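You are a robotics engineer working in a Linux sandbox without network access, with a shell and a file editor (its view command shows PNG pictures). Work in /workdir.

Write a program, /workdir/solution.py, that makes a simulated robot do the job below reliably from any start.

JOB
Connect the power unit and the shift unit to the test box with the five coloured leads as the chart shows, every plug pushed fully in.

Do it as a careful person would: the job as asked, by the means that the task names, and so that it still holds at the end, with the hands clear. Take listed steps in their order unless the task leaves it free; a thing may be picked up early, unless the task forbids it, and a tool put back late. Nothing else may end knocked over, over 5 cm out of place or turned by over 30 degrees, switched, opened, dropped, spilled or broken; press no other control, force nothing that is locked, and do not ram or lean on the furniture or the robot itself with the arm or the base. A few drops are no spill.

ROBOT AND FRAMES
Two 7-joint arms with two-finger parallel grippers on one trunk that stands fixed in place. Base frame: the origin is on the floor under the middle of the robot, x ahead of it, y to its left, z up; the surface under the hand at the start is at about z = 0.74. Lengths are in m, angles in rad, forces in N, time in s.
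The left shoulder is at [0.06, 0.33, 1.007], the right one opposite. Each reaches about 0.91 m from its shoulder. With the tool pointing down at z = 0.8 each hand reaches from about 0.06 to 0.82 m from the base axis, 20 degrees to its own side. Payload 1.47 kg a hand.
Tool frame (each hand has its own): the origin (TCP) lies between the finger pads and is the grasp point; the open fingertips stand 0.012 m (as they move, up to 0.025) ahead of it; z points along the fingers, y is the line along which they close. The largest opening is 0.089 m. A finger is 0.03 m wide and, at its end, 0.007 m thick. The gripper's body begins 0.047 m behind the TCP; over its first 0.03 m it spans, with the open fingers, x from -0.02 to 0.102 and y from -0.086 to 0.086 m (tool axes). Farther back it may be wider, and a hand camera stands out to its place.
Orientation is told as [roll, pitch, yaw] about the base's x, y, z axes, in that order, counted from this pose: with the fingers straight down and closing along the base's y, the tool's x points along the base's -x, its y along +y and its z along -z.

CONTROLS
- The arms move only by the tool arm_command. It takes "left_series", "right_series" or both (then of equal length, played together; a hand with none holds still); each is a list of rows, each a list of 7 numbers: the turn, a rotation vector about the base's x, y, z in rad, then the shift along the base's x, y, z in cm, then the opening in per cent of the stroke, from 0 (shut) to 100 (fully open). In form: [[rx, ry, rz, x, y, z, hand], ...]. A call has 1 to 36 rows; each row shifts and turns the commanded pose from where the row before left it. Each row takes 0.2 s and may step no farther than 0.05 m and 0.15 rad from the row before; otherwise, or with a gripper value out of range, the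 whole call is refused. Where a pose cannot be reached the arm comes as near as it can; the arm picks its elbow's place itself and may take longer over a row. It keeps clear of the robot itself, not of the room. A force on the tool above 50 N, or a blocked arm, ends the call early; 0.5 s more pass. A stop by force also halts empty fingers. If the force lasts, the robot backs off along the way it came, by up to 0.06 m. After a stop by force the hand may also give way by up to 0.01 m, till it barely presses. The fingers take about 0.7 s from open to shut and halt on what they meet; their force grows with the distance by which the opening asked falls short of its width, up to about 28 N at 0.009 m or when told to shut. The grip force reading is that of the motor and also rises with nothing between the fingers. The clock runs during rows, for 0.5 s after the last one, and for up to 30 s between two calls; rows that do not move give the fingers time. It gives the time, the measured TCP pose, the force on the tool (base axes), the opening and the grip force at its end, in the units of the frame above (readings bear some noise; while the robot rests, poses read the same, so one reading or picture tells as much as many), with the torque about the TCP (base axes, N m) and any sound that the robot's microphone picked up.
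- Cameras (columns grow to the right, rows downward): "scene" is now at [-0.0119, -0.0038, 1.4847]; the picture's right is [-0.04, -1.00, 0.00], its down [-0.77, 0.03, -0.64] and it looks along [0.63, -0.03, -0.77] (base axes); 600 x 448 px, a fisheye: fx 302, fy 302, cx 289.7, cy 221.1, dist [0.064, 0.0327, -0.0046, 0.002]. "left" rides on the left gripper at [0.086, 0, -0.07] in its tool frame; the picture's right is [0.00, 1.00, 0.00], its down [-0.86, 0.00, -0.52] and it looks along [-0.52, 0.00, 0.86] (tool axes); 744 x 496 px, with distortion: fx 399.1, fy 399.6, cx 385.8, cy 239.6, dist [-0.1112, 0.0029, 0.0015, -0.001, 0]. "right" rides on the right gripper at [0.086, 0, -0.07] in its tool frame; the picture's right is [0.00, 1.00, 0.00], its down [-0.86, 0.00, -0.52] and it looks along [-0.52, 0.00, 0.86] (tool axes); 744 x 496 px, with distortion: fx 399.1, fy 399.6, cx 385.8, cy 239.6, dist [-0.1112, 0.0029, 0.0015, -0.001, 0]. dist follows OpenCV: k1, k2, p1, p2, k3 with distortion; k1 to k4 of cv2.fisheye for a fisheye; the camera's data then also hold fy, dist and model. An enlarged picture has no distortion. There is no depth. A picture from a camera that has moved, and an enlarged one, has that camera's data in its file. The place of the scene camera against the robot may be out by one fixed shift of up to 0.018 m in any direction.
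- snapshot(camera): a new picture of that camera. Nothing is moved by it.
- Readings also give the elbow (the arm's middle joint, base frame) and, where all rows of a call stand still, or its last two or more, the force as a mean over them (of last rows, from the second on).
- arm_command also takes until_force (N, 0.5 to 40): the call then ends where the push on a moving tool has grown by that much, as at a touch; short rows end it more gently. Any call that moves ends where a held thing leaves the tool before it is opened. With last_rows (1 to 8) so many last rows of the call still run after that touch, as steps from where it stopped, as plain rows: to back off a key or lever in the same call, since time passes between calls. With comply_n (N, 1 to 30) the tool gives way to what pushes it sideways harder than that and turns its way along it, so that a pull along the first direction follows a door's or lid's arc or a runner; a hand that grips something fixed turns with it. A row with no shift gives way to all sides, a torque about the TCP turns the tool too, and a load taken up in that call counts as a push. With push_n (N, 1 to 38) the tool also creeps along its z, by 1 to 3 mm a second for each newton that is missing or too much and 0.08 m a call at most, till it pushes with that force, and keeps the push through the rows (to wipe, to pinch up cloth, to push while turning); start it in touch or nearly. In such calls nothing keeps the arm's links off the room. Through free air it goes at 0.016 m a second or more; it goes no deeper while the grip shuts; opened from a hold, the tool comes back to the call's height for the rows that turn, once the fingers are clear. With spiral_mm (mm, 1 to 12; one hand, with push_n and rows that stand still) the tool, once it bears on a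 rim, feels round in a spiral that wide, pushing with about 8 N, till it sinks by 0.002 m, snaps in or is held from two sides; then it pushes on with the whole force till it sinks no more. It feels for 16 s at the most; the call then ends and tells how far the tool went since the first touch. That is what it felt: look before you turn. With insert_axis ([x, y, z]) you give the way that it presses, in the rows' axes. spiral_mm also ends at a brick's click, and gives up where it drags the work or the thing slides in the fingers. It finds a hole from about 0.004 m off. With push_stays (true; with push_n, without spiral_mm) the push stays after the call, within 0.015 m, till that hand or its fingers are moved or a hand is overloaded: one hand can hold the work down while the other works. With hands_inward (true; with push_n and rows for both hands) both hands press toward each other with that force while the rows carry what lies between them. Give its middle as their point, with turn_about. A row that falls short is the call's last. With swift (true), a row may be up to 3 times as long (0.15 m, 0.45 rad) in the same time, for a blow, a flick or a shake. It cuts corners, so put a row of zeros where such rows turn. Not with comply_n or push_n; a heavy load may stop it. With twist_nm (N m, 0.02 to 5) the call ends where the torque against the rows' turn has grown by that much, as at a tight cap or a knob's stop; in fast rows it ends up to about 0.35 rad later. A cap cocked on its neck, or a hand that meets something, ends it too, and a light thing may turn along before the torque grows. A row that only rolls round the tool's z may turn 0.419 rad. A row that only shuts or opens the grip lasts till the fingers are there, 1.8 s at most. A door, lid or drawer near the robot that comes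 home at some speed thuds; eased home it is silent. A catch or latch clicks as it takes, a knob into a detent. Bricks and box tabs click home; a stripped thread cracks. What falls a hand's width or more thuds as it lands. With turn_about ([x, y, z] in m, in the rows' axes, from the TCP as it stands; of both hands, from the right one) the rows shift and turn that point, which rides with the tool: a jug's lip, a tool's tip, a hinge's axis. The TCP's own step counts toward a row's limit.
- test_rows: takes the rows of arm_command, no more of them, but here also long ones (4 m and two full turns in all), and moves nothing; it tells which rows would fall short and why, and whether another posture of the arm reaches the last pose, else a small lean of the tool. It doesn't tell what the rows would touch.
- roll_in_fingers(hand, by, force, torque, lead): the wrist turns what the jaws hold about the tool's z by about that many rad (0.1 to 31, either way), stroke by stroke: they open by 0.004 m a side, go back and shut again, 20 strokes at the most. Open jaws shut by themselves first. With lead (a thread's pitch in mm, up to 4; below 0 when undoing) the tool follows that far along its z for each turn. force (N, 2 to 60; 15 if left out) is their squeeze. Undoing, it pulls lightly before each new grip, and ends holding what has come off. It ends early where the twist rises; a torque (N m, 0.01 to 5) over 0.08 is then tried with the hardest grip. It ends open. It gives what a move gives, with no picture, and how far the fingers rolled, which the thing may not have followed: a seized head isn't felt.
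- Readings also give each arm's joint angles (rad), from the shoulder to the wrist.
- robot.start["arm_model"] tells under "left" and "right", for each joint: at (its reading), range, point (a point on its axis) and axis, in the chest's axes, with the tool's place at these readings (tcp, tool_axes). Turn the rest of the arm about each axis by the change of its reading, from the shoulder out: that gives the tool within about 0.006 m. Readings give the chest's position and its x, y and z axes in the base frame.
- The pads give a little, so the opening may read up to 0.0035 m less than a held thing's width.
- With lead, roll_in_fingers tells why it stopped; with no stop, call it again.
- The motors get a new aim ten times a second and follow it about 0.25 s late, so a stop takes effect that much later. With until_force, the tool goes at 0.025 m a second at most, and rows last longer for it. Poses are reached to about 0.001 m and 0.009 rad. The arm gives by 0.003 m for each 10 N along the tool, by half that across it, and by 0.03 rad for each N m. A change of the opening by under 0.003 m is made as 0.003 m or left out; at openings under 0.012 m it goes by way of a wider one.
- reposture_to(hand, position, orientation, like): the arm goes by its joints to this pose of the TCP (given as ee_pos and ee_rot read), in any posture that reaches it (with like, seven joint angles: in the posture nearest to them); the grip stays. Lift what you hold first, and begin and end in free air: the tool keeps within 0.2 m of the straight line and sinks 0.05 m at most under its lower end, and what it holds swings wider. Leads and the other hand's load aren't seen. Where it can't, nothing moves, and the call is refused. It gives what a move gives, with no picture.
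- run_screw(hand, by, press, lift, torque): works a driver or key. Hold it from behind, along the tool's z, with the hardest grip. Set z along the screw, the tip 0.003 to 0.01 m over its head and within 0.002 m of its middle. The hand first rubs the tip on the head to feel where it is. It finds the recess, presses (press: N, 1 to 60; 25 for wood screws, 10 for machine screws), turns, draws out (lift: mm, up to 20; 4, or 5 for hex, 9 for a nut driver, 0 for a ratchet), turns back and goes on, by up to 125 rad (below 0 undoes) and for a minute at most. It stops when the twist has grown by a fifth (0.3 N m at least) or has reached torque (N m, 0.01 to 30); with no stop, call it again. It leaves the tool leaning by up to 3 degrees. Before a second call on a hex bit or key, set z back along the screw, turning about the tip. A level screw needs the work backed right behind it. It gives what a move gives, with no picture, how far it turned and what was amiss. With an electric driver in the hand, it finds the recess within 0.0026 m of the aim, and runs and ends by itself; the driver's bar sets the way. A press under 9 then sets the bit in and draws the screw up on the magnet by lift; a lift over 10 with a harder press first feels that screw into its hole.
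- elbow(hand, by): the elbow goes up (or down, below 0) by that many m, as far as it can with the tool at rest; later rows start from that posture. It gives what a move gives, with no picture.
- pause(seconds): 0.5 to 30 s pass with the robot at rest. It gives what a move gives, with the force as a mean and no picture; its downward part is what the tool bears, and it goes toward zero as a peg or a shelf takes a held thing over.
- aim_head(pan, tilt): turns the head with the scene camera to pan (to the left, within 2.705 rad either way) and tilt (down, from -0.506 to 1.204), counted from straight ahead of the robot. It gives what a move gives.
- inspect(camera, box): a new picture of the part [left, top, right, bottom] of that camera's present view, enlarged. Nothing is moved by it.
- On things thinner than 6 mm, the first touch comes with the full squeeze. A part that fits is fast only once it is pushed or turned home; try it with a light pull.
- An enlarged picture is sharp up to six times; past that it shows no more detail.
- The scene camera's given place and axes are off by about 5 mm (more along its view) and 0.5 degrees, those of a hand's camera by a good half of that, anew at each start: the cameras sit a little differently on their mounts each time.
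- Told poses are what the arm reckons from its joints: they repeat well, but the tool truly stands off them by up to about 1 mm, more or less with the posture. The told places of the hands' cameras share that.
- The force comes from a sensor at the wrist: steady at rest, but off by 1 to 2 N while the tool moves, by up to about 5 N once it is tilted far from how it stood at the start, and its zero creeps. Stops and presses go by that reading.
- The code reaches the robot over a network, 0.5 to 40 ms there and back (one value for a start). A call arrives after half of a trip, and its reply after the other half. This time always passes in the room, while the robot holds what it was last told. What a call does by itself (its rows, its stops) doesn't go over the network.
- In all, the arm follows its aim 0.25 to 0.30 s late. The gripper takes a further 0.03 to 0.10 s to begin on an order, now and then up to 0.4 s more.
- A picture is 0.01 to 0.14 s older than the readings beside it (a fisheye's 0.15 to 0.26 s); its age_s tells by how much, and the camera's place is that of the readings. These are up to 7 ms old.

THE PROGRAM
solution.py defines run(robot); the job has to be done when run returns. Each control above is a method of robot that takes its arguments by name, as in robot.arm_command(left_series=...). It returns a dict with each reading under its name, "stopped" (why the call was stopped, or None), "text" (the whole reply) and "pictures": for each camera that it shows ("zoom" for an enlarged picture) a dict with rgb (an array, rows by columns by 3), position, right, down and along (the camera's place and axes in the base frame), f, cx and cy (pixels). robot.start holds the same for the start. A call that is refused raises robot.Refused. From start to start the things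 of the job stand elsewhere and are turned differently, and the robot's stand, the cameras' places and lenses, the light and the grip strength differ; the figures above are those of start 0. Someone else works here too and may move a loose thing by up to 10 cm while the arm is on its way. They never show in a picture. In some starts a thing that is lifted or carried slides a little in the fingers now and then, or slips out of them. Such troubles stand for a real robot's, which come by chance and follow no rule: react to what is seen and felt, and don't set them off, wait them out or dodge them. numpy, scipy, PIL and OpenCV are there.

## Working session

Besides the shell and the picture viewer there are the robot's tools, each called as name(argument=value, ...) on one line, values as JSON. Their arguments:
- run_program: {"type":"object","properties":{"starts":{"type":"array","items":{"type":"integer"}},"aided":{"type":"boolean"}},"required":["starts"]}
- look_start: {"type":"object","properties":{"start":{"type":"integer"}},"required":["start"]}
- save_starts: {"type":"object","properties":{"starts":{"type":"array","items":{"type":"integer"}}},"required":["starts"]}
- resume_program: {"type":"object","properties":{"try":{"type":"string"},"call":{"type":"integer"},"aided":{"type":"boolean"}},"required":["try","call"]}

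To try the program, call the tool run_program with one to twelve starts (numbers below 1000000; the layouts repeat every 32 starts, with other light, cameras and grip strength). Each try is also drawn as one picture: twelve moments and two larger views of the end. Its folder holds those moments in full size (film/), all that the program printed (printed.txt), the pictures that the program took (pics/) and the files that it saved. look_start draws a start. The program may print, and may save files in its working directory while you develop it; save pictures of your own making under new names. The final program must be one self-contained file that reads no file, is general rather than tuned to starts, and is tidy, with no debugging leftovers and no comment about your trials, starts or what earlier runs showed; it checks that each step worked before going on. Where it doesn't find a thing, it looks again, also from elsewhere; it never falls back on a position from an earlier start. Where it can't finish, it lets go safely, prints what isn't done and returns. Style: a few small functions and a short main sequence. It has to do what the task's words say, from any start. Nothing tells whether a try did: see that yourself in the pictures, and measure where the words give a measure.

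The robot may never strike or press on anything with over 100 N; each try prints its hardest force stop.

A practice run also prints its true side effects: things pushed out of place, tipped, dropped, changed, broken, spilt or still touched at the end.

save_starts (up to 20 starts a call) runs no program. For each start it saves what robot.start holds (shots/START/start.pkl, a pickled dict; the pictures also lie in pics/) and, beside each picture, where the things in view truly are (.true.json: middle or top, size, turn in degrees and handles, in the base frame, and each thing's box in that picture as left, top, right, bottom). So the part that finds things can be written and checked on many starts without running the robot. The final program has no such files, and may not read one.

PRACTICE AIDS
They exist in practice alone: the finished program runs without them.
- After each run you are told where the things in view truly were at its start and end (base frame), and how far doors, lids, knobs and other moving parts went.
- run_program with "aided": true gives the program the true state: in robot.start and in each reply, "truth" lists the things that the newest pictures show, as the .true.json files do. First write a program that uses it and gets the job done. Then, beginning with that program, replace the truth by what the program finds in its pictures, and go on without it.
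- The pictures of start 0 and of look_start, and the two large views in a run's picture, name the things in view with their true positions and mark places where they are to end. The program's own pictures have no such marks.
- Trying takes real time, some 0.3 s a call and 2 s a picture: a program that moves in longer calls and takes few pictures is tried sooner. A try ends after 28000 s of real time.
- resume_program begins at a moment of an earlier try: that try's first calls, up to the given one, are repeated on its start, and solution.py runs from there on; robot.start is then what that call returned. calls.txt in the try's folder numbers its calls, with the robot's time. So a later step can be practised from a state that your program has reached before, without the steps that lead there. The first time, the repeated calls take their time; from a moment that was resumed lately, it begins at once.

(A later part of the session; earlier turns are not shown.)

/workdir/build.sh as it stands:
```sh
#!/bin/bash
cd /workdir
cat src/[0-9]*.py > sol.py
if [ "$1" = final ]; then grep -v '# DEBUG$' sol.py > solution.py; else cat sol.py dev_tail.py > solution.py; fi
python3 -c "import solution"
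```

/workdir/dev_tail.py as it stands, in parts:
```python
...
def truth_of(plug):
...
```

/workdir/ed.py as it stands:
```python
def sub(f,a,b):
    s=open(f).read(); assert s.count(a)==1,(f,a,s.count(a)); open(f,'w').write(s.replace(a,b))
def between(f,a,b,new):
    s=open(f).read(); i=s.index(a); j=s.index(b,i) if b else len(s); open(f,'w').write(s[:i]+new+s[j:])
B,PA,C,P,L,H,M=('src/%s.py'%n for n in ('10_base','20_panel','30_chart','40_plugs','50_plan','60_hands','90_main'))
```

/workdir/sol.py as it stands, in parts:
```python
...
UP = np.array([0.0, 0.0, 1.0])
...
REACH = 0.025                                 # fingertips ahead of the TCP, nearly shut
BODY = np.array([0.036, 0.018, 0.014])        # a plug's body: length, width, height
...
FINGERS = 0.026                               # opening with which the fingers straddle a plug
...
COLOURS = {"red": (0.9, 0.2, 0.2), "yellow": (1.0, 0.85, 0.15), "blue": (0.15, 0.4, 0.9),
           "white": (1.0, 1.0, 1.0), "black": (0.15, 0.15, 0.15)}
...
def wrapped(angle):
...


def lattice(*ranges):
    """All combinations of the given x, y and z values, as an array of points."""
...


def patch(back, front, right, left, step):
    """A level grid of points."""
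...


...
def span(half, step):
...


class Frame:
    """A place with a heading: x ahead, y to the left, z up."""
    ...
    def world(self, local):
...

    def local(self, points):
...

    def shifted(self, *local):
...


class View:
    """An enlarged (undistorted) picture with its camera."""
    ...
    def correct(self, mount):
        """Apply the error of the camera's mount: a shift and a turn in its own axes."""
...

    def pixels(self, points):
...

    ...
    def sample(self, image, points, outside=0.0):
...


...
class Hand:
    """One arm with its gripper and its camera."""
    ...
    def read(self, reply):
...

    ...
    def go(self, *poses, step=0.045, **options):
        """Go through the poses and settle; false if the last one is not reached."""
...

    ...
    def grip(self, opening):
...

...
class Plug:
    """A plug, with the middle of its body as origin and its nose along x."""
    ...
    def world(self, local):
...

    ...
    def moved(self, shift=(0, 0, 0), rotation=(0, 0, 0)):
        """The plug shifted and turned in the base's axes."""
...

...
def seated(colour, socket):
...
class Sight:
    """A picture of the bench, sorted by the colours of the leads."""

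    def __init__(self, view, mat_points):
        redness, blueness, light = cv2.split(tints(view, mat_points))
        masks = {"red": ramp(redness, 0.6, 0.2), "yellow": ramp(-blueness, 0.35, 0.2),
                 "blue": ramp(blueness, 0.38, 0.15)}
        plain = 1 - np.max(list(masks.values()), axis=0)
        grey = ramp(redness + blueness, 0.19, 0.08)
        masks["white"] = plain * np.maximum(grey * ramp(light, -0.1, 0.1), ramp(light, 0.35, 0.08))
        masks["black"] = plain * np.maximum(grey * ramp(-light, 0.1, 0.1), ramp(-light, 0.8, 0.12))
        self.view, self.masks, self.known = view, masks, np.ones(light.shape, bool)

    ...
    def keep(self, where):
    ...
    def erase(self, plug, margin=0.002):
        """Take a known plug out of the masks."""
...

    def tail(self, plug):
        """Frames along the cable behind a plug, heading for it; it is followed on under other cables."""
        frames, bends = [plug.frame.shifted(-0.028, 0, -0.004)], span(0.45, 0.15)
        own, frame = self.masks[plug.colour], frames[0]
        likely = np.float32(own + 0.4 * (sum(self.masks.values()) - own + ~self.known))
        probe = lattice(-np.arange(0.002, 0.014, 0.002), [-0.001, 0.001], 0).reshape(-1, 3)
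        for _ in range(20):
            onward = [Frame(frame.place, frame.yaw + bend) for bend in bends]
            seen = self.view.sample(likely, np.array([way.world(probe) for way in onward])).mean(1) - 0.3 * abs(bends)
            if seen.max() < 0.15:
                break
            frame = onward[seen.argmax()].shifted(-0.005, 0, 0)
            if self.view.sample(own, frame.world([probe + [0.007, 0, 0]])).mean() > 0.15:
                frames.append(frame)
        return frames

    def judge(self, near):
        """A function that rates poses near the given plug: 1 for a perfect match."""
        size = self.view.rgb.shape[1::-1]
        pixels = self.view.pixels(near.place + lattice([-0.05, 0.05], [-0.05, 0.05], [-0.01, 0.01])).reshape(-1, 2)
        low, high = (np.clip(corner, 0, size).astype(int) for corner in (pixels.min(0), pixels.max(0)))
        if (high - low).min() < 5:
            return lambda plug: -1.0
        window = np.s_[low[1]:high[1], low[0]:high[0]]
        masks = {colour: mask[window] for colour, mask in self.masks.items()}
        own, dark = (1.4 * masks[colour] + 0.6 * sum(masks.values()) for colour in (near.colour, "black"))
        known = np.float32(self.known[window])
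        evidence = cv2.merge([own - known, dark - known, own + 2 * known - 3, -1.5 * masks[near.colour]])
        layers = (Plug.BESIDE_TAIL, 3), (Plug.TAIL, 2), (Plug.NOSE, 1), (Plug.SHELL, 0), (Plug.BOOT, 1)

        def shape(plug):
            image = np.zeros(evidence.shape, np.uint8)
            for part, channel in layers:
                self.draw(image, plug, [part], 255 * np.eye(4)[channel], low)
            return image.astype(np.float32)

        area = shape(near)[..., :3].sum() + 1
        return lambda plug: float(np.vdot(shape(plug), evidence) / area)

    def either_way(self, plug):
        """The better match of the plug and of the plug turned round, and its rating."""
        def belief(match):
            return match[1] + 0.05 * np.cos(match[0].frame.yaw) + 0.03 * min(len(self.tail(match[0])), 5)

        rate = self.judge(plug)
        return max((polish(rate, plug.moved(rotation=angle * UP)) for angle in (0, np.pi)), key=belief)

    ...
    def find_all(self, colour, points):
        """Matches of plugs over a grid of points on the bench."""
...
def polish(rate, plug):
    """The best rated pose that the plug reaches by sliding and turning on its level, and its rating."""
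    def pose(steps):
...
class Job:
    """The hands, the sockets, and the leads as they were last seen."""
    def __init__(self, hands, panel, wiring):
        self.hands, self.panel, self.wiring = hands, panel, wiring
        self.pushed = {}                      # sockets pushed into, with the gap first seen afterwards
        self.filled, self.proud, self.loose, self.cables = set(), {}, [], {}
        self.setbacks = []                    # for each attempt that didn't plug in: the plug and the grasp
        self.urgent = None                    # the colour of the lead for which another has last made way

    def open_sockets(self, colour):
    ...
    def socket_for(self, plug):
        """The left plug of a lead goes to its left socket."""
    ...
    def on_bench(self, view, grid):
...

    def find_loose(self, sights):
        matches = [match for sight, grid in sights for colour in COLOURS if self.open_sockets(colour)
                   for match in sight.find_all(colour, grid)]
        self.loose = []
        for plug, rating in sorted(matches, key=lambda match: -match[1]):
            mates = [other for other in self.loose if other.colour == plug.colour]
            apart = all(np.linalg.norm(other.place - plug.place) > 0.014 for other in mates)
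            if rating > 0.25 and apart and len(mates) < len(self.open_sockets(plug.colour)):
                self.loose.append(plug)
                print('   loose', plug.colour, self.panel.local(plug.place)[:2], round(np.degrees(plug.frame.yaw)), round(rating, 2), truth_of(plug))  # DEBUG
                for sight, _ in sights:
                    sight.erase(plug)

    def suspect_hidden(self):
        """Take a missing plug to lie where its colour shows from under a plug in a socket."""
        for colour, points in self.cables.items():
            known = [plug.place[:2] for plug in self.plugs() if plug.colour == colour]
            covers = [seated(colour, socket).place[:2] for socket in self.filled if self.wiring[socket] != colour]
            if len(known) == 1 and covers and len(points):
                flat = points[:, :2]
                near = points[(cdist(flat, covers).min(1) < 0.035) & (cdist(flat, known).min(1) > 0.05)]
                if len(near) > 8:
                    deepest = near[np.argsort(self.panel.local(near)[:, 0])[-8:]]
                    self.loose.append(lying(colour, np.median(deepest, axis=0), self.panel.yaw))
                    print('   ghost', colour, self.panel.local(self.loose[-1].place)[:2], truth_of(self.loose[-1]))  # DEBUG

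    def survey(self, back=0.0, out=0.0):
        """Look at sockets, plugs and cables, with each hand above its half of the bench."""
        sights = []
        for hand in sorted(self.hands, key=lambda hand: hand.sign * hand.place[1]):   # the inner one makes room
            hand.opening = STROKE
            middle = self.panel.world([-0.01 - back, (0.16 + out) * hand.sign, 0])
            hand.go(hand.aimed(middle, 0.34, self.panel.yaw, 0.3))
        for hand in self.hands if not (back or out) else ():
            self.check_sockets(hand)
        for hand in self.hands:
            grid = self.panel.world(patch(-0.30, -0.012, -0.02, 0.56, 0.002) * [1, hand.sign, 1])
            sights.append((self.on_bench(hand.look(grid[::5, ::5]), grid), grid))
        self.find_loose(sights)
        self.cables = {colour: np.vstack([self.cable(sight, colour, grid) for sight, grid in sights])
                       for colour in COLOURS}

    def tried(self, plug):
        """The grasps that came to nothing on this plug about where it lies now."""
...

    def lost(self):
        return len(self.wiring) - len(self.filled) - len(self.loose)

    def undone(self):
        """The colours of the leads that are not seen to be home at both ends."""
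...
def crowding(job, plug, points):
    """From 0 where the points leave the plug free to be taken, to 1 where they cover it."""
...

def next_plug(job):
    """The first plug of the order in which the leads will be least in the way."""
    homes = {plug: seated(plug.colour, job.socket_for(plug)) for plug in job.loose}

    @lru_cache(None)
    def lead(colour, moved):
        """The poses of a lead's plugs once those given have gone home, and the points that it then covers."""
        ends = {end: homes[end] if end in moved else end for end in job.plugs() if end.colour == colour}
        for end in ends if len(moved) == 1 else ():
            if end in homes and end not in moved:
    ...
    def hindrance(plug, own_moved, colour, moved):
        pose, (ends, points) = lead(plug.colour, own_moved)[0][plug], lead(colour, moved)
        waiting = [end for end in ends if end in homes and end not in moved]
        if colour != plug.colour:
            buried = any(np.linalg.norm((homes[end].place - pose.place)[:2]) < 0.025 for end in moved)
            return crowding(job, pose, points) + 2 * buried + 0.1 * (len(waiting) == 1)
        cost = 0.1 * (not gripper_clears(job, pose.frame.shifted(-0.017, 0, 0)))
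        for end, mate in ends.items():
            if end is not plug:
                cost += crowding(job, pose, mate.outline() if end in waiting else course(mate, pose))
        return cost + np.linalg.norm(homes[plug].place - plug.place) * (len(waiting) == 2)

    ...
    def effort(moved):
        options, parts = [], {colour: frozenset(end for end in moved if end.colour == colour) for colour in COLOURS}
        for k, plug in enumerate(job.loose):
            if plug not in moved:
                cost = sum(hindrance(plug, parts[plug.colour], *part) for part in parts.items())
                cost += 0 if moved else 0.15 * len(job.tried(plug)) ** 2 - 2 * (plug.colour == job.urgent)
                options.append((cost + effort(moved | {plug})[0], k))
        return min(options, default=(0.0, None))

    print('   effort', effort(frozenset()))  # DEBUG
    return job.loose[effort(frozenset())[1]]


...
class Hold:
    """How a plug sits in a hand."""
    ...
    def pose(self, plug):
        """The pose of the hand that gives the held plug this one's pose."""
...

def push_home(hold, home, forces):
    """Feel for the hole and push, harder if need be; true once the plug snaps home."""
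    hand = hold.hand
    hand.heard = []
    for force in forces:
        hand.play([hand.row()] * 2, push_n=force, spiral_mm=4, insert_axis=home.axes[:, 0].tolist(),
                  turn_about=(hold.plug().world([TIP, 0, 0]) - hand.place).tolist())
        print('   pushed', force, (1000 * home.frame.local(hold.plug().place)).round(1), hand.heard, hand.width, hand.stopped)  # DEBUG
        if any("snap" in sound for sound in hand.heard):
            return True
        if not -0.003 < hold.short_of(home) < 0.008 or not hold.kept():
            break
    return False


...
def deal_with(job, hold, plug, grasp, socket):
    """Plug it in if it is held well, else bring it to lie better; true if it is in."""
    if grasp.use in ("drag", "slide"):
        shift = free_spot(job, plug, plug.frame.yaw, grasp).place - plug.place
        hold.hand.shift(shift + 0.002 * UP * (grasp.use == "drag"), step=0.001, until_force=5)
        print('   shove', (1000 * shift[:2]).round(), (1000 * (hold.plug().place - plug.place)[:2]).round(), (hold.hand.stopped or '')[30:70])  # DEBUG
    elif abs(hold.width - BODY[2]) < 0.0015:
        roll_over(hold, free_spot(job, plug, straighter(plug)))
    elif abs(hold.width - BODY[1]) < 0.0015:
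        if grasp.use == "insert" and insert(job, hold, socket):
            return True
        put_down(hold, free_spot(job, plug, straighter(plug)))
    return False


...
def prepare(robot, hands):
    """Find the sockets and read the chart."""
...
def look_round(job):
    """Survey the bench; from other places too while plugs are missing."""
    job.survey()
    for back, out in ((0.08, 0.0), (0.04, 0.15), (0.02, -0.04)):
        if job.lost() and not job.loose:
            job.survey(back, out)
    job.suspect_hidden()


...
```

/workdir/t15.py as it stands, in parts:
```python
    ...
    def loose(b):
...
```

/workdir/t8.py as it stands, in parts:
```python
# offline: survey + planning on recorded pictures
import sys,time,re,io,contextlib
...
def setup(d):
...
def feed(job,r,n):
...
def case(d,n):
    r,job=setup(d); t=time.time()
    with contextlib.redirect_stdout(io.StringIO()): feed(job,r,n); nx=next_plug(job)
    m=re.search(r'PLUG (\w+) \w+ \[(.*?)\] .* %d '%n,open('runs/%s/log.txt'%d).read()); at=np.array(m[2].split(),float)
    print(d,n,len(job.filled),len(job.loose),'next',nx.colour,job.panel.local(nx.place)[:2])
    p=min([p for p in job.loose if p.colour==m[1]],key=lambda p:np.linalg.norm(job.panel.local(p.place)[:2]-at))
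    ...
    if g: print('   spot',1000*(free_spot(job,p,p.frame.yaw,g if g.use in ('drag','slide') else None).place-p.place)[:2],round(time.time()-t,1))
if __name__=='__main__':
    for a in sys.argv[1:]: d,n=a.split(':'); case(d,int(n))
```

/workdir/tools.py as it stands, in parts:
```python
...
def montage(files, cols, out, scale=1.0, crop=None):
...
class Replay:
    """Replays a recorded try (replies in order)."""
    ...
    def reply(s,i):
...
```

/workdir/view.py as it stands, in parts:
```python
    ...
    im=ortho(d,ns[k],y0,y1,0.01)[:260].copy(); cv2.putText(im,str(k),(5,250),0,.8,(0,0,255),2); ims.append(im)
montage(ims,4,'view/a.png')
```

```bash
cd /workdir && cp -r src src_v4 && cat > /tmp/e.py <<'E'
from ed import *
between(P,'    def tail(self, plug):','    def judge(self, near):','''    def follow(self, plug, steps):
        """Frames along the cable behind a plug, heading for it; it is followed on under other cables."""
        frames, bends, own = [plug.frame.shifted(-0.028, 0, -0.004)], span(0.45, 0.15), self.masks[plug.colour]
        likely = np.float32(own + 0.4 * (sum(self.masks.values()) - own + ~self.known))
        for _ in range(steps):
            onward = [Frame(frames[-1].place, frames[-1].yaw + bend) for bend in bends]
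            seen = self.view.sample(likely, np.array([way.world(self.PROBE) for way in onward])).mean(1)
            seen -= 0.3 * abs(bends)
            if seen.max() < 0.15:
                break
            frames.append(onward[seen.argmax()].shifted(-0.005, 0, 0))
        return frames

    def tail(self, plug):
        """Frames along the first stretch of the cable behind a plug, where it is not hidden."""
        own, (first, *rest) = self.masks[plug.colour], self.follow(plug, 20)
        return [first] + [frame for frame in rest
                          if self.view.sample(own, frame.world([self.PROBE + [0.007, 0, 0]])).mean() > 0.15]

    def strand(self, plug):
        """Close points along a plug's half of its lead, and how far its colour shows at each."""
        steps = lattice(np.arange(0.005, 0, -0.001), 0, 0).reshape(-1, 3)
        points = np.array([frame.world(steps) for frame in self.follow(plug, 30)])
        return points.reshape(-1, 3), self.view.sample(self.masks[plug.colour], points).ravel()

''')
sub(P,'''    """A picture of the bench, sorted by the colours of the leads."""
''','''    """A picture of the bench, sorted by the colours of the leads."""

    PROBE = lattice(-np.arange(0.002, 0.014, 0.002), [-0.001, 0.001], 0).reshape(-1, 3)
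''')
sub(L,'''        self.setbacks = []  ''','''        self.strands = {}                     # for each loose plug, its half of the lead
        self.setbacks = []  ''')
sub(L,'''        matches = [match for sight, grid in sights for colour in COLOURS if self.open_sockets(colour)
                   for match in sight.find_all(colour, grid)]
        self.loose = []
        for plug, rating in sorted(''','''        matches = [(*match, sight) for sight, grid in sights for colour in COLOURS if self.open_sockets(colour)
                   for match in sight.find_all(colour, grid)]
        self.loose, self.strands = [], {}
        for plug, rating, source in sorted(''')
sub(L,'''                self.loose.append(plug)
''','''                self.loose.append(plug)
                self.strands[plug] = source.strand(plug)
''')
sub(L,'''def next_plug(job):''','''def runs_under(job, plug, other):
    """Whether the plug's cable passes under that of the other where they first cross."""
    if plug not in job.strands or other not in job.strands:
        return False
    (mine, shown), (its, covering) = job.strands[plug], job.strands[other]
    gaps = cdist(mine[:, :2], its[:, :2])
    near = np.flatnonzero(gaps.min(1) < 0.0025)
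    near = near[near - np.arange(len(near)) < near[:1] + 10]
    return len(near) > 0 and shown[near].mean() + 0.2 < covering[gaps[near].argmin(1)].mean()


def winding(job, plug, home, other):
    """What it costs to bring a plug home before one whose cable lies on its own: carried across, it winds round."""
    across = (other.place[1] - plug.place[1]) * (home.place[1] - plug.place[1]) > (other.place[1] - plug.place[1]) ** 2
    return runs_under(job, plug, other) * (1.2 if across else 0.05)


def next_plug(job):''')
sub(L,'''            return crowding(job, pose, points) + 2 * buried + 0.1 * (len(waiting) == 1)''','''            wound = sum(winding(job, plug, homes[plug], end) for end in waiting)
            return crowding(job, pose, points) + 2 * buried + wound + 0.1 * (len(waiting) == 1)''')
sub(L,'''    print('   effort', effort(frozenset()))  # DEBUG
''','''    print('   effort', effort(frozenset()), [(a.colour, round(job.panel.local(a.place)[1], 2), b.colour, round(job.panel.local(b.place)[1], 2), winding(job, a, homes[a], b)) for a in job.loose for b in job.loose if a.colour != b.colour and runs_under(job, a, b)])  # DEBUG
    job.order = lambda done=frozenset(): [] if effort(done)[1] is None else [job.loose[effort(done)[1]]] + job.order(done | {job.loose[effort(done)[1]]})  # DEBUG
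''')
E
PYTHONPATH=.:$PYTHONPATH python3 /tmp/e.py && ./build.sh && cat > t20.py <<'E'
from t8 import *
import os
def first(d):
    return int(re.search(r'PLUG .*-> \S+ (\d+)',open('runs/%s/log.txt'%d).read())[1])
ims=[]
for a in sys.argv[1:]:
    d,n=(a.split(':')+[None])[:2]; n=int(n) if n else first(d)
    r,job=setup(d); keep=[]
    ob=job.on_bench
    job.on_bench=lambda v,g:(keep.append(v),ob(v,g))[1]
    with contextlib.redirect_stdout(io.StringIO()): feed(job,r,n)
    name=lambda p:p.colour[:3]+'%d'%round(100*job.panel.local(p.place)[1])
    ow=S.winding; S.winding=lambda *a:0
    with contextlib.redirect_stdout(io.StringIO()): next_plug(job); old=[name(p) for p in job.order()]
    S.winding=ow; t=time.time()
    with contextlib.redirect_stdout(io.StringIO()): next_plug(job); new=[name(p) for p in job.order()]
    pins=['%s<%s %.2f'%(name(p),name(q),winding(job,p,seated(p.colour,job.socket_for(p)),q)) for p in job.loose for q in job.loose if p.colour!=q.colour and runs_under(job,p,q)]
    print(d,int(d.split('start')[1])%32,pins,round(time.time()-t,1))
    if old!=new: print('   old',*old); print('   new',*new)
    im=np.hstack([v.sample(v.rgb,job.panel.world(lattice(np.arange(0.0,-0.30,-0.001),ys,0.003)[:,:,0])) for v,ys in zip(keep,(np.arange(0.38,0,-0.001),np.arange(0,-0.38,-0.001)))]).astype(np.uint8)[:,:,::-1].copy()
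    for p,(P,sh) in job.strands.items():
        for q,s in zip(job.panel.local(P)[::3],sh[::3]): cv2.circle(im,(int(round((0.38-q[1])*1000)),int(round(-q[0]*1000))),0 if s>0.5 else 1,(0,255,0) if s>0.5 else (255,0,255),-1)
    cv2.putText(im,d,(5,295),0,.6,(0,0,255),2); ims.append(im)
montage(ims,2,'view/a.png')
E
python3 t20.py 037_start174 037_start178 037_start142 037_start210 037_start111 037_start68 037_start72 031_start38 031_start36 033_start79
```

```text
037_start174 14 ['whi-14<bla-20 1.20', 'bla-20<whi-9 1.20'] 0.1
   old whi-9 whi-14 bla-20 bla-26 blu-2 blu4 red22 red28 yel11 yel16
   new whi-9 bla-20 bla-26 whi-14 blu-2 blu4 red22 red28 yel11 yel16
037_start178 18 ['blu3<yel7 0.05', 'whi-12<blu-2 0.05'] 0.1
037_start142 14 ['whi-14<bla-20 1.20', 'bla-20<whi-9 1.20'] 0.1
   old bla-20 bla-26 blu-2 blu4 whi-14 whi-9 red22 red28 yel11 yel16
   new whi-9 bla-20 bla-26 whi-14 blu-2 blu4 red22 red28 yel11 yel16
037_start210 18 ['blu3<yel7 0.05'] 0.1
037_start111 15 ['whi-16<bla-21 1.20'] 0.1
037_start68 4 [] 0.1
037_start72 8 ['whi-12<blu-1 0.05', 'whi-7<blu-1 0.05'] 0.1
031_start38 6 [] 0.1
031_start36 4 [] 0.1
033_start79 15 ['whi-16<bla-21 1.20'] 0.1
```

View /workdir/view/a.png

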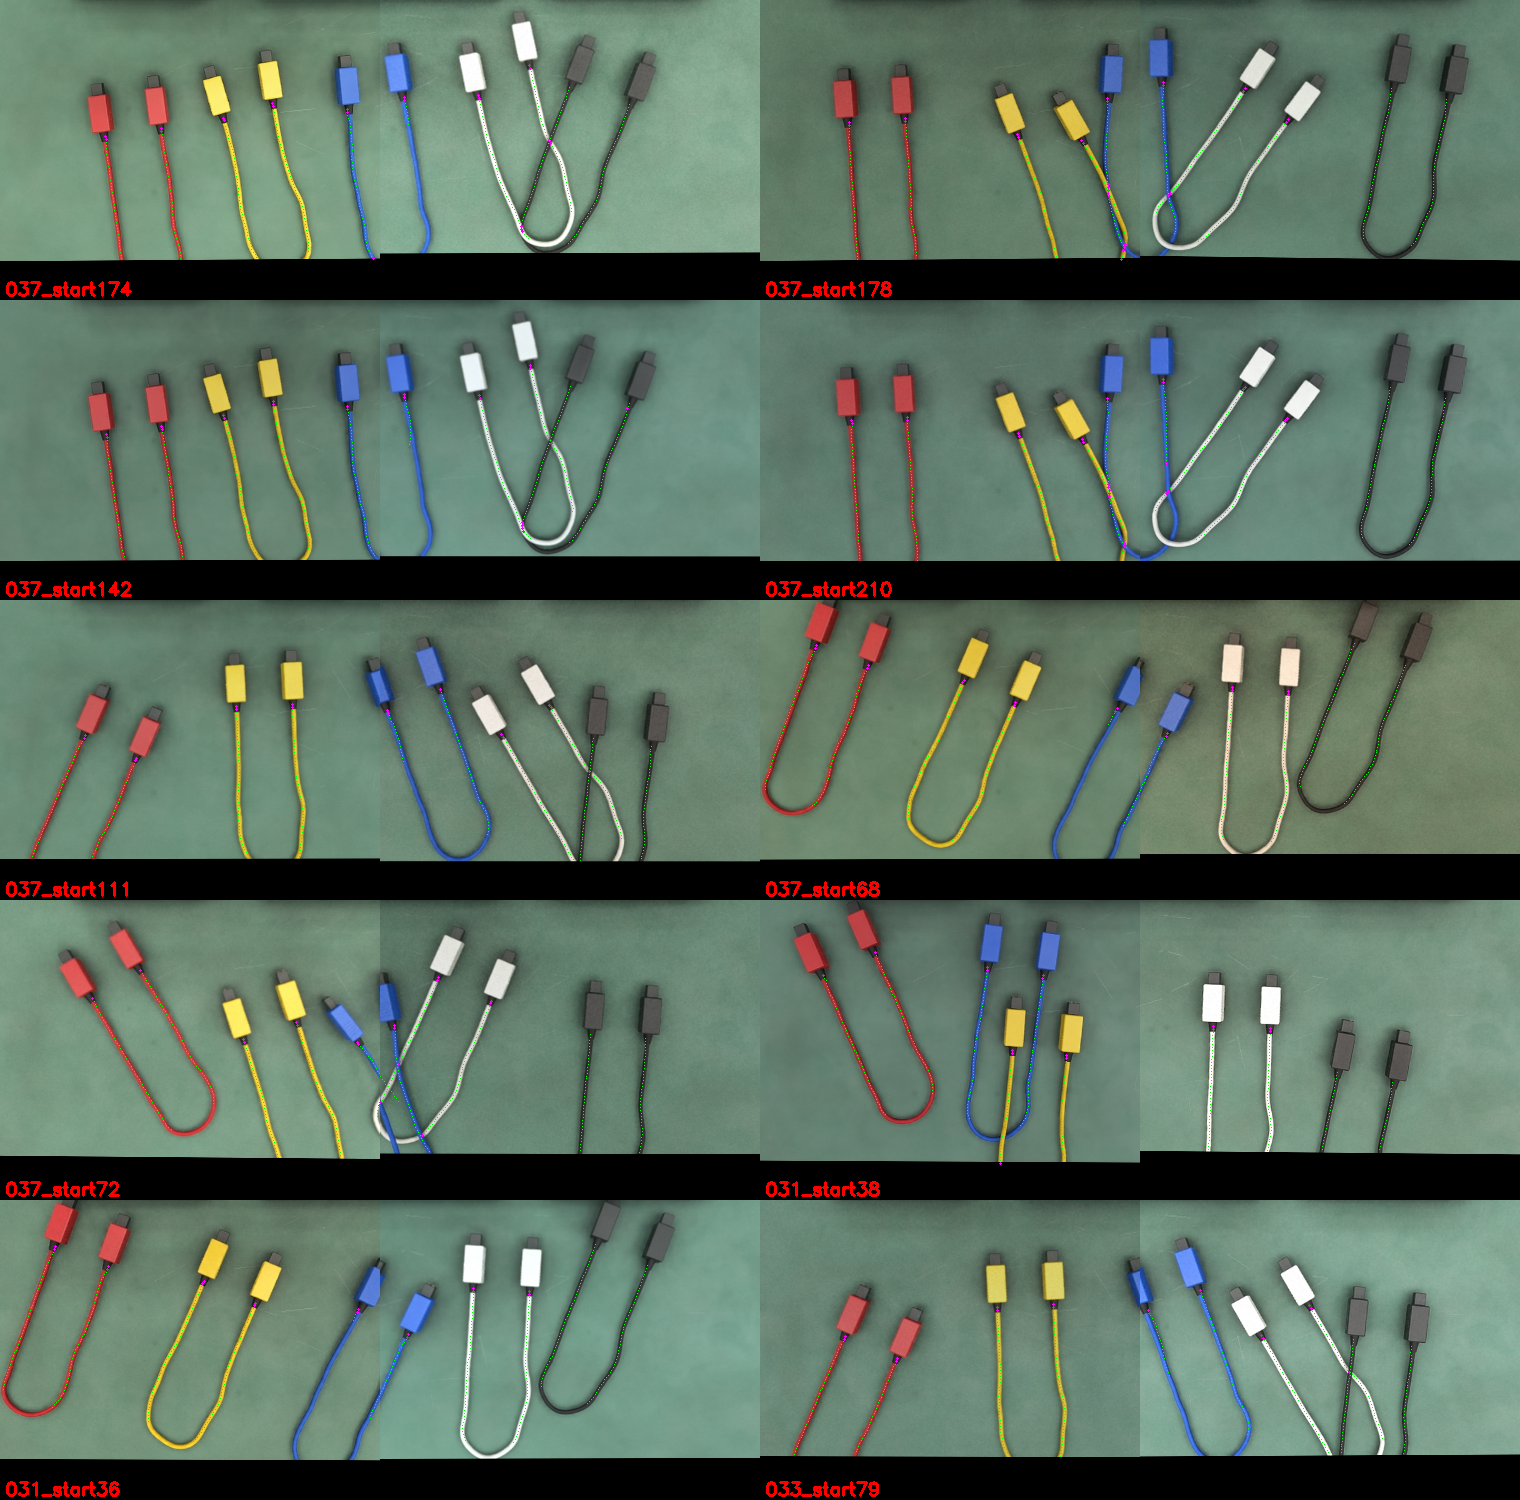

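```bash
cd /workdir && cat > /tmp/e.py <<'E'
from ed import *
between(L,'def winding(job, plug, home, other):','def next_plug(job):','')
sub(L,'''            wound = sum(winding(job, plug, homes[plug], end) for end in waiting)
            return crowding(job, pose, points) + 2 * buried + wound + 0.1 * (len(waiting) == 1)''','''            beneath = any(runs_under(job, plug, end) for end in waiting)
            return crowding(job, pose, points) + 2 * buried + 0.8 * beneath + 0.1 * (len(waiting) == 1)''')
sub(L,', winding(job, a, homes[a], b))',')')
sub(L,'''    """The first plug of the order in which the leads will be least in the way."""''','''    """The first plug of the order in which the leads will be least in the way and don't wind round each other."""''')
E
PYTHONPATH=.:$PYTHONPATH python3 /tmp/e.py && ./build.sh && python3 - <<'E'
s=open('t20.py').read()
s=s.replace("ow=S.winding; S.winding=lambda *a:0","ow=S.runs_under; S.runs_under=lambda *a:0").replace("S.winding=ow","S.runs_under=ow").replace("'%s<%s %.2f'%(name(p),name(q),winding(job,p,seated(p.colour,job.socket_for(p)),q))","'%s<%s'%(name(p),name(q))").replace("    if old!=new: print('   old',*old); print('   new',*new)","    if old!=new: print('   old',*old)\n    if pins: print('   new',*new)")
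open('t20.py','w').write(s)
E
ls runs | grep -E '^02[5-9]|^030' | tr '\n' ' '; python3 t20.py 037_start174 037_start178 037_start142 037_start210 037_start111 037_start72 031_start32 031_start34 031_start35 031_start37 031_start39 031_start41 033_start42 033_start43 033_start44 033_start45 033_start48 033_start49 033_start51 $(ls runs | grep -E 'start(97|65)$' | tail -1)
```

```text
025_start1 026_start1 027_start1 028_start1 028_start14 028_start16 028_start33 028_start46 028_start47 029_start14 030_start110 030_start14 030_start46 030_start65 030_start78 030_start97 037_start174 14 ['whi-14<bla-20', 'bla-20<whi-9'] 0.1
   old whi-9 whi-14 bla-20 bla-26 blu-2 blu4 red22 red28 yel11 yel16
   new whi-9 bla-20 bla-26 whi-14 blu-2 blu4 red22 red28 yel11 yel16
037_start178 18 ['blu3<yel7', 'whi-12<blu-2'] 0.1
   old blu-2 blu3 whi-12 bla-26 bla-31 whi-16 red29 yel7 red24 yel13
   new yel7 yel13 blu-2 blu3 whi-12 bla-26 bla-31 whi-16 red24 red29
037_start142 14 ['whi-14<bla-20', 'bla-20<whi-9'] 0.1
   old bla-20 bla-26 blu-2 blu4 whi-14 whi-9 red22 red28 yel11 yel16
   new whi-9 bla-20 bla-26 whi-14 blu-2 blu4 red22 red28 yel11 yel16
037_start210 18 ['blu3<yel7'] 0.1
   old blu-2 blu3 whi-12 bla-25 bla-31 whi-16 red29 yel7 red23 yel13
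   new red29 yel7 red23 yel13 blu-2 blu3 whi-12 bla-25 bla-31 whi-16
037_start111 15 ['whi-16<bla-21'] 0.1
   new blu0 blu-5 whi-11 bla-21 bla-27 whi-16 red29 red23 yel15 yel9
037_start72 8 ['whi-12<blu-1', 'whi-7<blu-1'] 0.1
   old whi-7 bla-27 whi-12 bla-21 blu-1 blu4 yel9 yel14 red25 red30
   new blu-1 blu4 yel9 yel14 whi-7 bla-21 bla-27 whi-12 red25 red30
031_start32 0 ['yel8<blu0'] 0.1
   new blu0 blu-5 red25 red20 yel13 yel8 whi-10 bla-22 bla-27 whi-16
031_start34 2 [] 0.1
031_start35 3 [] 0.1
031_start37 5 ['red12<yel12'] 0.1
   old red17 yel18 red12 yel12 blu-4 blu0 whi-9 bla-27 bla-32 whi-15
   new blu-4 blu0 whi-9 bla-27 bla-32 whi-15 yel12 red12 red17 yel18
031_start39 7 ['yel14<red23'] 0.1
   new blu2 blu-4 red26 red23 yel14 yel9 whi-10 bla-21 bla-26 whi-15
031_start41 9 ['yel7<blu-1'] 0.1
   old yel7 red18 red24 yel12 blu-1 blu-5 whi-11 bla-26 bla-32 whi-16
   new blu-1 blu-5 yel7 red18 red24 yel12 whi-11 bla-26 bla-32 whi-16
033_start42 10 [] 0.1
033_start43 11 ['bla-21<whi-16'] 0.1
   old red28 red23 yel14 yel9 bla-21 bla-25 whi-16 blu-5 blu1 whi-11
   new whi-16 bla-25 bla-21 blu-5 blu1 whi-11 red28 red23 yel14 yel9
033_start44 12 ['yel8<blu3'] 0.1
   new bla-22 bla-27 whi-17 blu-3 whi-11 blu3 yel8 red28 red23 yel13
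033_start45 13 [] 0.1
033_start48 16 [] 0.1
033_start49 17 ['whi-11<blu-3', 'blu-3<whi-15'] 0.1
   old blu-3 blu2 whi-11 bla-23 bla-28 whi-15 yel7 red28 red23 yel12
   new bla-23 bla-28 whi-15 blu-3 blu2 whi-11 yel7 red28 red23 yel12
033_start51 19 [] 0.1
030_start97 1 ['whi-12<bla-25', 'bla-20<whi-12'] 0.1
   old yel18 yel13 whi-6 whi-12 bla-20 bla-25 blu1 blu7 red28 red33
   new yel18 yel13 whi-6 bla-25 whi-12 bla-20 blu1 blu7 red28 red33
```

```bash
cd /workdir && cat > /tmp/c.py <<'E'
from t8 import *
d,n='037_start174',742
r,job=setup(d); feed(job,r,n)
p=[p for p in job.loose if p.colour=='white'][0]
i=min(k for k in r.file if k>=n); h=job.hands[1]
v=View(r.reply(i)['pictures']['zoom']).correct(h.mount)
grid = p.frame.world(patch(-0.16, 0.07, -0.08, 0.08, 0.0015) - BODY[2] / 2 * UP)
s=job.on_bench(v,grid); rate=s.judge(p)
im=v.rgb[:,:,::-1].astype(np.uint8).copy()
for a in (-0.4,-0.2,0,0.2,0.4,0.6):
    q,x=polish(rate,p.moved(rotation=a*UP)); print(a,round(np.degrees(q.frame.yaw)),x,q.place)
    if a in(0,0.4):
      for part in (Plug.SHELL,Plug.NOSE,Plug.BOOT,Plug.TAIL): cv2.polylines(im,[cv2.convexHull(np.int32(v.pixels(q.world(part))))],True,(0,0,255) if a else (255,0,0),1)
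montage([im[::-1,::-1].copy(),np.uint8(255*cv2.merge([s.masks['white'],s.masks['black'],np.float32(~s.known)]))[::-1,::-1].copy()],2,'view/a.png',0.8)
E
PYTHONPATH=.:$PYTHONPATH python3 /tmp/c.py | cut -c1-150
```

```text
   check red -0.4 0.3 0.71 truth d=[0.4 0.4 0.3] dyaw=1 tilt=89
   check red -0.3 -0.1 0.73 truth d=[0.4 0.4 0.4] dyaw=-1 tilt=90
   check yellow -0.7 -0.2 0.75 truth d=[0.6 0.5 0.4] dyaw=-0 tilt=89
   check yellow 0.0 0.3 0.74 truth d=[0.2 0.3 0.4] dyaw=-0 tilt=89
   check blue 0.1 -0.1 0.73 truth d=[0.4 0.4 0.4] dyaw=-0 tilt=91
   check blue -0.3 -0.3 0.71 truth d=[-0.1  0.6  0.4] dyaw=-0 tilt=91
   check black -3.5 -1.0 0.56 truth d=[0.  0.6 0.4] dyaw=-1 tilt=90
   check black 29.2 26.8 0.45 truth d=[-23.3 -15.6 -34.6] dyaw=36 tilt=90
   check white -58.6 -11.9 0.0 truth d=[ -9.7 177.5 -32.5] dyaw=36 tilt=83
   check white -1.0 -0.8 0.7 truth d=[0.5 0.4 0.4] dyaw=1 tilt=90
   loose black [-0.041 -0.11 ] 35 0.75 truth d=[0.8 1.  0. ] dyaw=1 tilt=90
   loose white [-0.028 -0.117] 13 0.5 truth d=[ 0.3 -1.7  2. ] dyaw=23 tilt=83
-0.4 13 0.44243016839027405 [ 0.548 -0.168  0.747]
-0.2 13 0.4422750771045685 [ 0.548 -0.168  0.747]
0 13 0.4422113299369812 [ 0.547 -0.168  0.747]
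0.2 13 0.44210299849510193 [ 0.548 -0.168  0.747]
0.4 36 0.8164315819740295 [ 0.55  -0.172  0.747]
0.6 36 0.816475510597229 [ 0.549 -0.172  0.747]
```

View /workdir/view/a.png

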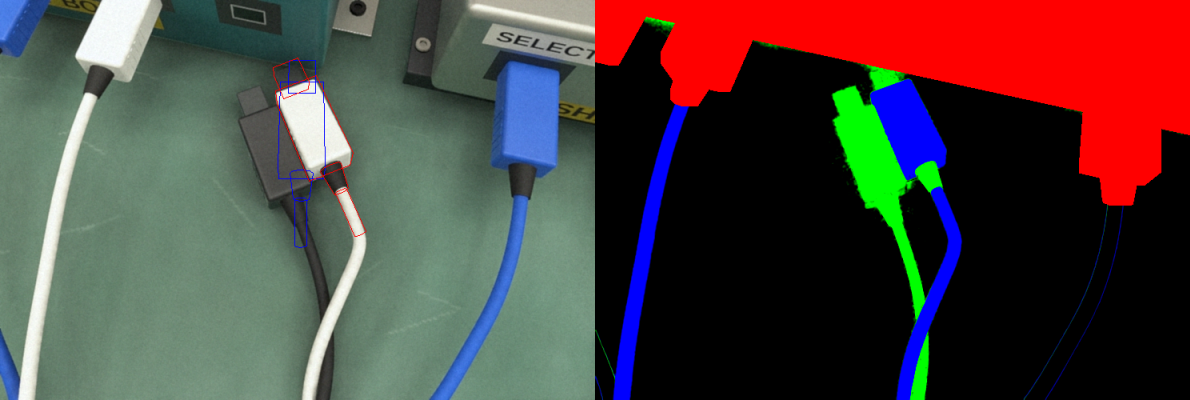

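```bash
cd /workdir && grep -h ^cpu runs/037*/log.txt | tr '\n' ' '; cat > /tmp/c.py <<'E'
from t8 import *
ims=[]
d='037_start174'
r,job=setup(d)
for n in (85,149,261):
  with contextlib.redirect_stdout(io.StringIO()): feed(job,r,n)
  i=min(k for k in r.file if k>=n); h=job.hands[1]
  v=View(r.reply(i)['pictures']['zoom']).correct(h.mount)
  im=v.rgb[:,:,::-1].astype(np.uint8).copy()
  for p in [p for p in job.loose if p.colour=='black']:
    grid = p.frame.world(patch(-0.16, 0.07, -0.08, 0.08, 0.0015) - BODY[2] / 2 * UP)
    s=job.on_bench(v,grid); rate=s.judge(p); print(n,'survey',truth_of(p))
    for a in (-0.4,0,0.4):
      q,x=polish(rate,p.moved(rotation=a*UP)); print('  ',a,round(x,2),truth_of(q))
      for part in (Plug.SHELL,Plug.NOSE,Plug.BOOT,Plug.TAIL): cv2.polylines(im,[cv2.convexHull(np.int32(v.pixels(q.world(part))))],True,(0,0,255) if a else (255,0,0),1)
  ims+=[im[::-1,::-1].copy(),np.uint8(255*cv2.merge([s.masks['white'],s.masks['black'],np.float32(~s.known)]))[::-1,::-1].copy()]
montage(ims[::2]+ims[1::2],3,'view/a.png',0.7)
E
PYTHONPATH=.:$PYTHONPATH python3 /tmp/c.py | cut -c1-150
```

```text
cpu 11.326407985 cpu 16.388562434999997 cpu 15.900011322 cpu 53.495185275 cpu 49.776000363 cpu 16.991093966 cpu 13.963111106 cpu 2.165841124 cpu 11.473751703 cpu 13.576395728000001 85 survey truth d=[ -5.4 -15.2   0. ] dyaw=-24 tilt=90
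   -0.4 0.79 truth d=[-9.5 -7.4  0. ] dyaw=-12 tilt=90
   0 0.67 truth d=[-10.1  -4.    0. ] dyaw=-27 tilt=90
   0.4 0.67 truth d=[-10.5  -4.1   0. ] dyaw=-27 tilt=90
149 survey truth d=[5.5 4.5 0. ] dyaw=-18 tilt=90
   -0.4 0.89 truth d=[1.3 1.  0. ] dyaw=1 tilt=90
   0 0.83 truth d=[3.8 5.4 0. ] dyaw=-18 tilt=90
   0.4 0.81 truth d=[-7.  -6.6  0. ] dyaw=-36 tilt=90
261 survey truth d=[7.5 4.1 0. ] dyaw=-18 tilt=90
   -0.4 0.86 truth d=[1.6 0.9 0. ] dyaw=1 tilt=90
   0 0.8 truth d=[9.  3.9 0. ] dyaw=-17 tilt=90
   0.4 0.82 truth d=[-7.8 -8.1  0. ] dyaw=-32 tilt=90
```

View /workdir/view/a.png

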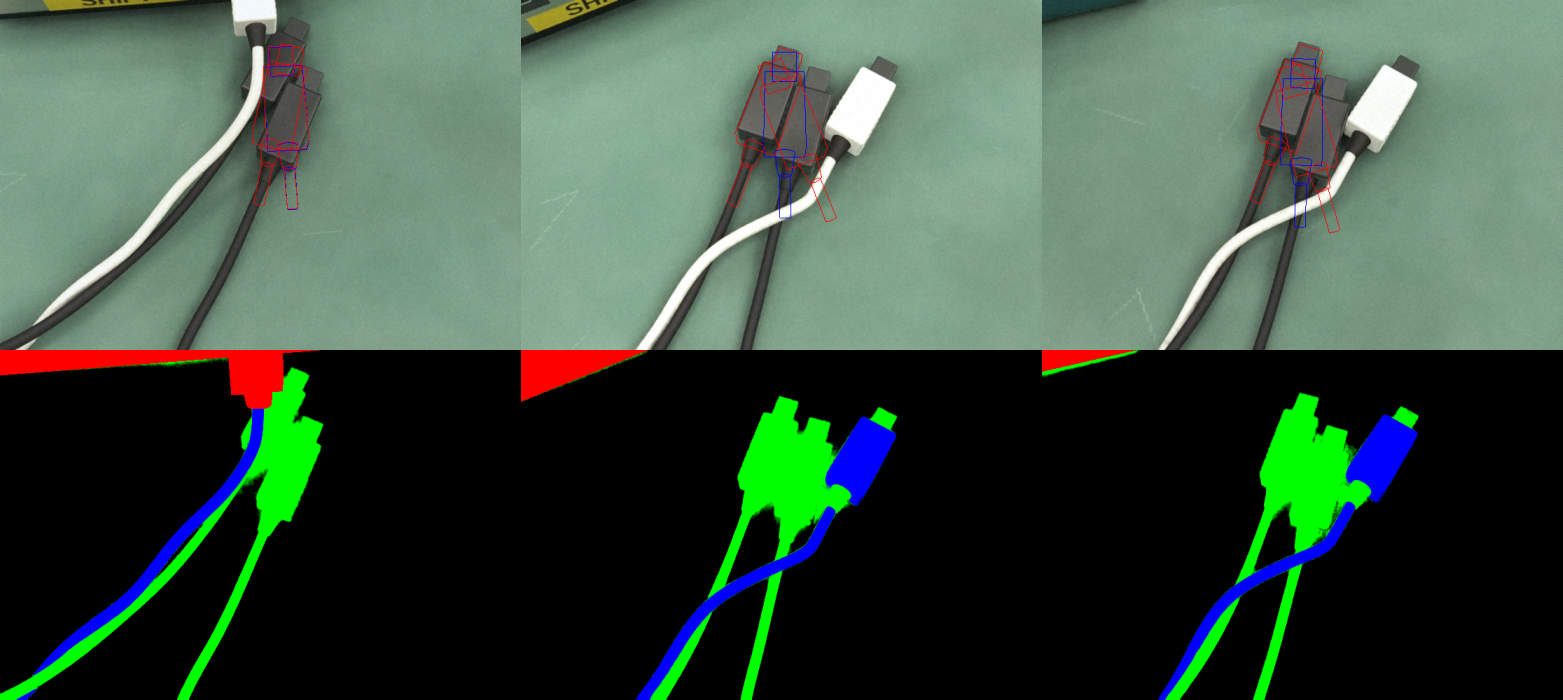

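```bash
cd /workdir && cat src_v4/[0-9]*.py dev_tail.py > oldsol.py && cat > /tmp/e.py <<'E'
from ed import *
sub(P,'''        """The better match of the plug and of the plug turned round, and its rating."""''','''        """The best match near the plug's pose or near that of the plug turned round, and its rating."""''')
sub(P,'''        rate = self.judge(plug)
        return max((polish(rate, plug.moved(rotation=angle * UP)) for angle in (0, np.pi)), key=belief)''','''        rate, angles = self.judge(plug), np.add.outer([0, np.pi], [0, -0.4, 0.4]).ravel()
        return max((polish(rate, plug.moved(rotation=angle * UP)) for angle in angles), key=belief)''')
between(L,'    def find_loose(self, sights):','    def suspect_hidden(self):','''    def missing(self, colour):
        return len(self.open_sockets(colour)) - sum(plug.colour == colour for plug in self.loose)

    def find_loose(self, sights):
        """Add the best matches of missing plugs to the loose ones, and take them out of the sights."""
        matches = [(*match, sight) for sight, grid in sights for colour in COLOURS if self.missing(colour)
                   for match in sight.find_all(colour, grid)]
        for plug, rating, source in sorted(matches, key=lambda match: -match[1]):
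            mates = [other for other in self.loose if other.colour == plug.colour]
            apart = all(np.linalg.norm(other.place - plug.place) > 0.014 for other in mates)
            if rating > 0.25 and apart and self.missing(plug.colour):
                self.loose.append(plug)
                self.strands[plug] = source.strand(plug)
                print('   loose', plug.colour, self.panel.local(plug.place)[:2], round(np.degrees(plug.frame.yaw)), round(rating, 2), truth_of(plug))  # DEBUG
                for sight, _ in sights:
                    sight.erase(plug)

''')
sub(L,'''        self.find_loose(sights)
''','''        self.loose, self.strands = [], {}
        for _ in range(2):                    # two plugs that touch are found one after the other
            self.find_loose(sights)
''')
sub(L,'''    def lost(self):
        return len(self.wiring) - len(self.filled) - len(self.loose)

''','')
sub(M,'if job.lost() and not job.loose:','if not job.loose and any(map(job.missing, COLOURS)):')
sub(H,'''def push_home(hold, home, forces):''','''def grip_leaning(hold):
    """Lean the hand to the sides of a plug that its lead keeps rolled onto a corner; gives the new hold."""
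    hand, plug = hold.hand, hold.plug()
    lean = np.interp(hold.width, [BODY[1], 0.0215, 0.022], [0, 0.35, 0.6])
    hold.offset[2] = REACH - 0.005 + 0.01 * lean
    for roll in (lean, -lean):
        rolled = plug.moved(0.007 * lean * UP, roll * plug.axes[:, 0])
        hand.grip(FINGERS)
        if hand.go(hold.pose(rolled), until_force=3.5):
            hand.grip(0)
        print('   lean', round(roll, 2), hand.width, hand.stopped)  # DEBUG
        if abs(hand.width - BODY[1]) < 0.001:
            break
    return Hold(hand, rolled)


def push_home(hold, home, forces):''')
sub(H,'''    if grasp.use in ("drag", "slide"):
        shift''','''    if grasp.use == "insert" and BODY[1] + 0.0015 <= hold.width < np.hypot(*BODY[1:]) + 0.001 and job.tried(plug):
        hold = grip_leaning(hold)
    if grasp.use in ("drag", "slide"):
        shift''')
E
PYTHONPATH=.:$PYTHONPATH python3 /tmp/e.py && ./build.sh && cat > t21.py <<'E'
import sys,re,io,contextlib,importlib,os
from tools import *
from multiprocessing import Pool
def work(a):
    mod,d=a; cv2.setNumThreads(0); S=importlib.import_module(mod)
    class T: truth=None; n=0
    S.REC=T
    r=Replay('runs/'+d)
    with contextlib.redirect_stdout(io.StringIO()):
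        try: job=S.prepare(r,[S.Hand(r,s) for s in S.SIDES])
        except Exception: return []
    ks=sorted(r.file); out=[]
    pairs=[(a,b) for a,b in zip(ks,ks[1:]) if b==a+1 and r.log[a][1]['camera']=='left' and r.log[b][1]['camera']=='right']
    ns=[int(m) for m in re.findall(r'PLUG .*-> \S+ (\d+)',open('runs/%s/log.txt'%d).read())]
    for n in ns[:40]:
        a,b=[p for p in pairs if p[1]<n][-1]
        tr=(r.log[a][2].get('truth') or [])+(r.log[b][2].get('truth') or [])
        tr={(t['name'],tuple(t['centre'])):t for t in tr if t['name'].endswith('plug')}.values()
        job.pushed={s:None for s in job.wiring}; job.filled=set()
        for h,i in zip(job.hands,(a,b)):
            h.go=lambda *a,**k:True
            h.look=lambda p,i=i,h=h:S.View(r.reply(i)['pictures']['zoom']).correct(h.mount)
        with contextlib.redirect_stdout(io.StringIO()): job.survey()
        for t in tr:
            if t['centre'][2]>0.76: continue
            ps=[p for p in job.loose if p.colour+' plug'==t['name']]
            p=min(ps,key=lambda p:np.linalg.norm(p.world([0.006,0,0])-t['centre']),default=None)
            e=np.linalg.norm((p.world([0.006,0,0])-t['centre'])[:2]) if p else 1
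            y=abs(S.wrapped(2*(np.radians(t['yaw']+90)-p.frame.yaw))/2) if p else 0
            out.append((d,n,t['name'],'missing' if e>0.02 else 'off' if e>0.005 or y>0.15 else 'ok'))
        for p in job.loose:
            if min([np.linalg.norm((p.place-t['centre'])[:2]) for t in tr if t['name']==p.colour+' plug']+[1])>0.03: out.append((d,n,p.colour,'false'))
    return out
if __name__=='__main__':
    ds=[d for d in sorted(os.listdir('runs')) if re.match(sys.argv[1],d) and os.path.exists('runs/%s/rec.pkl'%d) and 'truth d' in open('runs/%s/log.txt'%d).read()]
    from collections import Counter
    for mod in sys.argv[2:]:
        with Pool(os.cpu_count()) as P: R=sum(P.map(work,[(mod,d) for d in ds],1),[])
        print(mod,Counter(x[3] for x in R)); print('  ',Counter((x[0],x[2][:3],x[3]) for x in R if x[3]!='ok'))
E
nproc; time python3 t21.py '037|035|030' oldsol solution
```

```text
2
oldsol Counter({'ok': 1422, 'off': 63, 'missing': 9})
   Counter({('037_start174', 'bla', 'off'): 31, ('037_start72', 'blu', 'off'): 10, ('035_start82', 'yel', 'off'): 7, ('037_start174', 'whi', 'off'): 7, ('037_start174', 'whi', 'missing'): 4, ('037_start174', 'bla', 'missing'): 3, ('037_start210', 'blu', 'off'): 3, ('030_start78', 'whi', 'off'): 2, ('030_start46', 'whi', 'off'): 1, ('035_start82', 'yel', 'missing'): 1, ('037_start142', 'whi', 'off'): 1, ('037_start146', 'yel', 'off'): 1, ('037_start82', 'yel', 'missing'): 1})
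solution Counter({'ok': 1428, 'off': 57, 'missing': 9})
   Counter({('037_start174', 'bla', 'off'): 29, ('037_start72', 'blu', 'off'): 10, ('035_start82', 'yel', 'off'): 7, ('037_start174', 'whi', 'off'): 6, ('037_start174', 'whi', 'missing'): 4, ('037_start174', 'bla', 'missing'): 3, ('030_start78', 'whi', 'off'): 2, ('037_start210', 'blu', 'off'): 2, ('035_start82', 'yel', 'missing'): 1, ('037_start146', 'yel', 'off'): 1, ('037_start82', 'yel', 'missing'): 1})
real	3m57.172s
user	7m18.480s
sys	0m18.019s
```

```bash
cd /workdir && cat > /tmp/c.py <<'E'
from t8 import *
ims=[]
d='037_start174'
r,job=setup(d)
for n in (149,261,424,742):
  keep=[]; ob=Job.on_bench
  job.on_bench=lambda v,g:(keep.append((v,ob(job,v,g))),keep[-1][1])[1]
  f=io.StringIO()
  with contextlib.redirect_stdout(f): feed(job,r,n)
  print(n,[l for l in f.getvalue().splitlines() if re.match('   loose (bl|wh)[ai]',l)])
  v=keep[1][0]; im=v.rgb[:,:,::-1].astype(np.uint8).copy()
  for q in job.loose:
      for part in (Plug.SHELL,Plug.NOSE,Plug.BOOT,Plug.TAIL): cv2.polylines(im,[cv2.convexHull(np.int32(v.pixels(q.world(part))))],True,(0,0,255),1)
  s=Sight(v,job.panel.world(patch(-0.30, -0.012, -0.02, 0.56, 0.006) * [1, -1, 1]))
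  c=v.pixels([p for p in job.loose if p.colour=='black'][0].place).astype(int); w=np.s_[max(c[1]-100,0):c[1]+100,c[0]-100:c[0]+100]
  ims+=[im[w][::-1,::-1].copy(),np.uint8(255*cv2.merge([s.masks['white'],s.masks['black'],np.float32(~s.known)]))[w][::-1,::-1].copy()]
montage(ims[::2]+ims[1::2],4,'view/a.png',2)
E
PYTHONPATH=.:$PYTHONPATH python3 /tmp/c.py | cut -c1-400
```

```text
149 ['   loose black [-0.09  -0.281] -28 0.88 truth d=[5.5 4.5 0. ] dyaw=-18 tilt=90', '   loose white [-0.105 -0.314] -57 0.61 truth d=[-0.3  0.2  1. ] dyaw=-3 tilt=84']
261 ['   loose black [-0.086 -0.18 ] -16 0.85 truth d=[7.  4.2 0. ] dyaw=-18 tilt=90', '   loose white [-0.093 -0.216] -48 0.75 truth d=[-0.2  0.8  2. ] dyaw=-1 tilt=82']
424 ['   loose black [-0.022 -0.118] 43 0.78 truth d=[-1.4  1.   0. ] dyaw=2 tilt=90']
742 ['   loose white [-0.026 -0.121] 35 0.8 truth d=[0.  0.4 2. ] dyaw=1 tilt=83', '   loose black [-0.041 -0.11 ] 35 0.75 truth d=[0.8 1.  0. ] dyaw=1 tilt=90']
```

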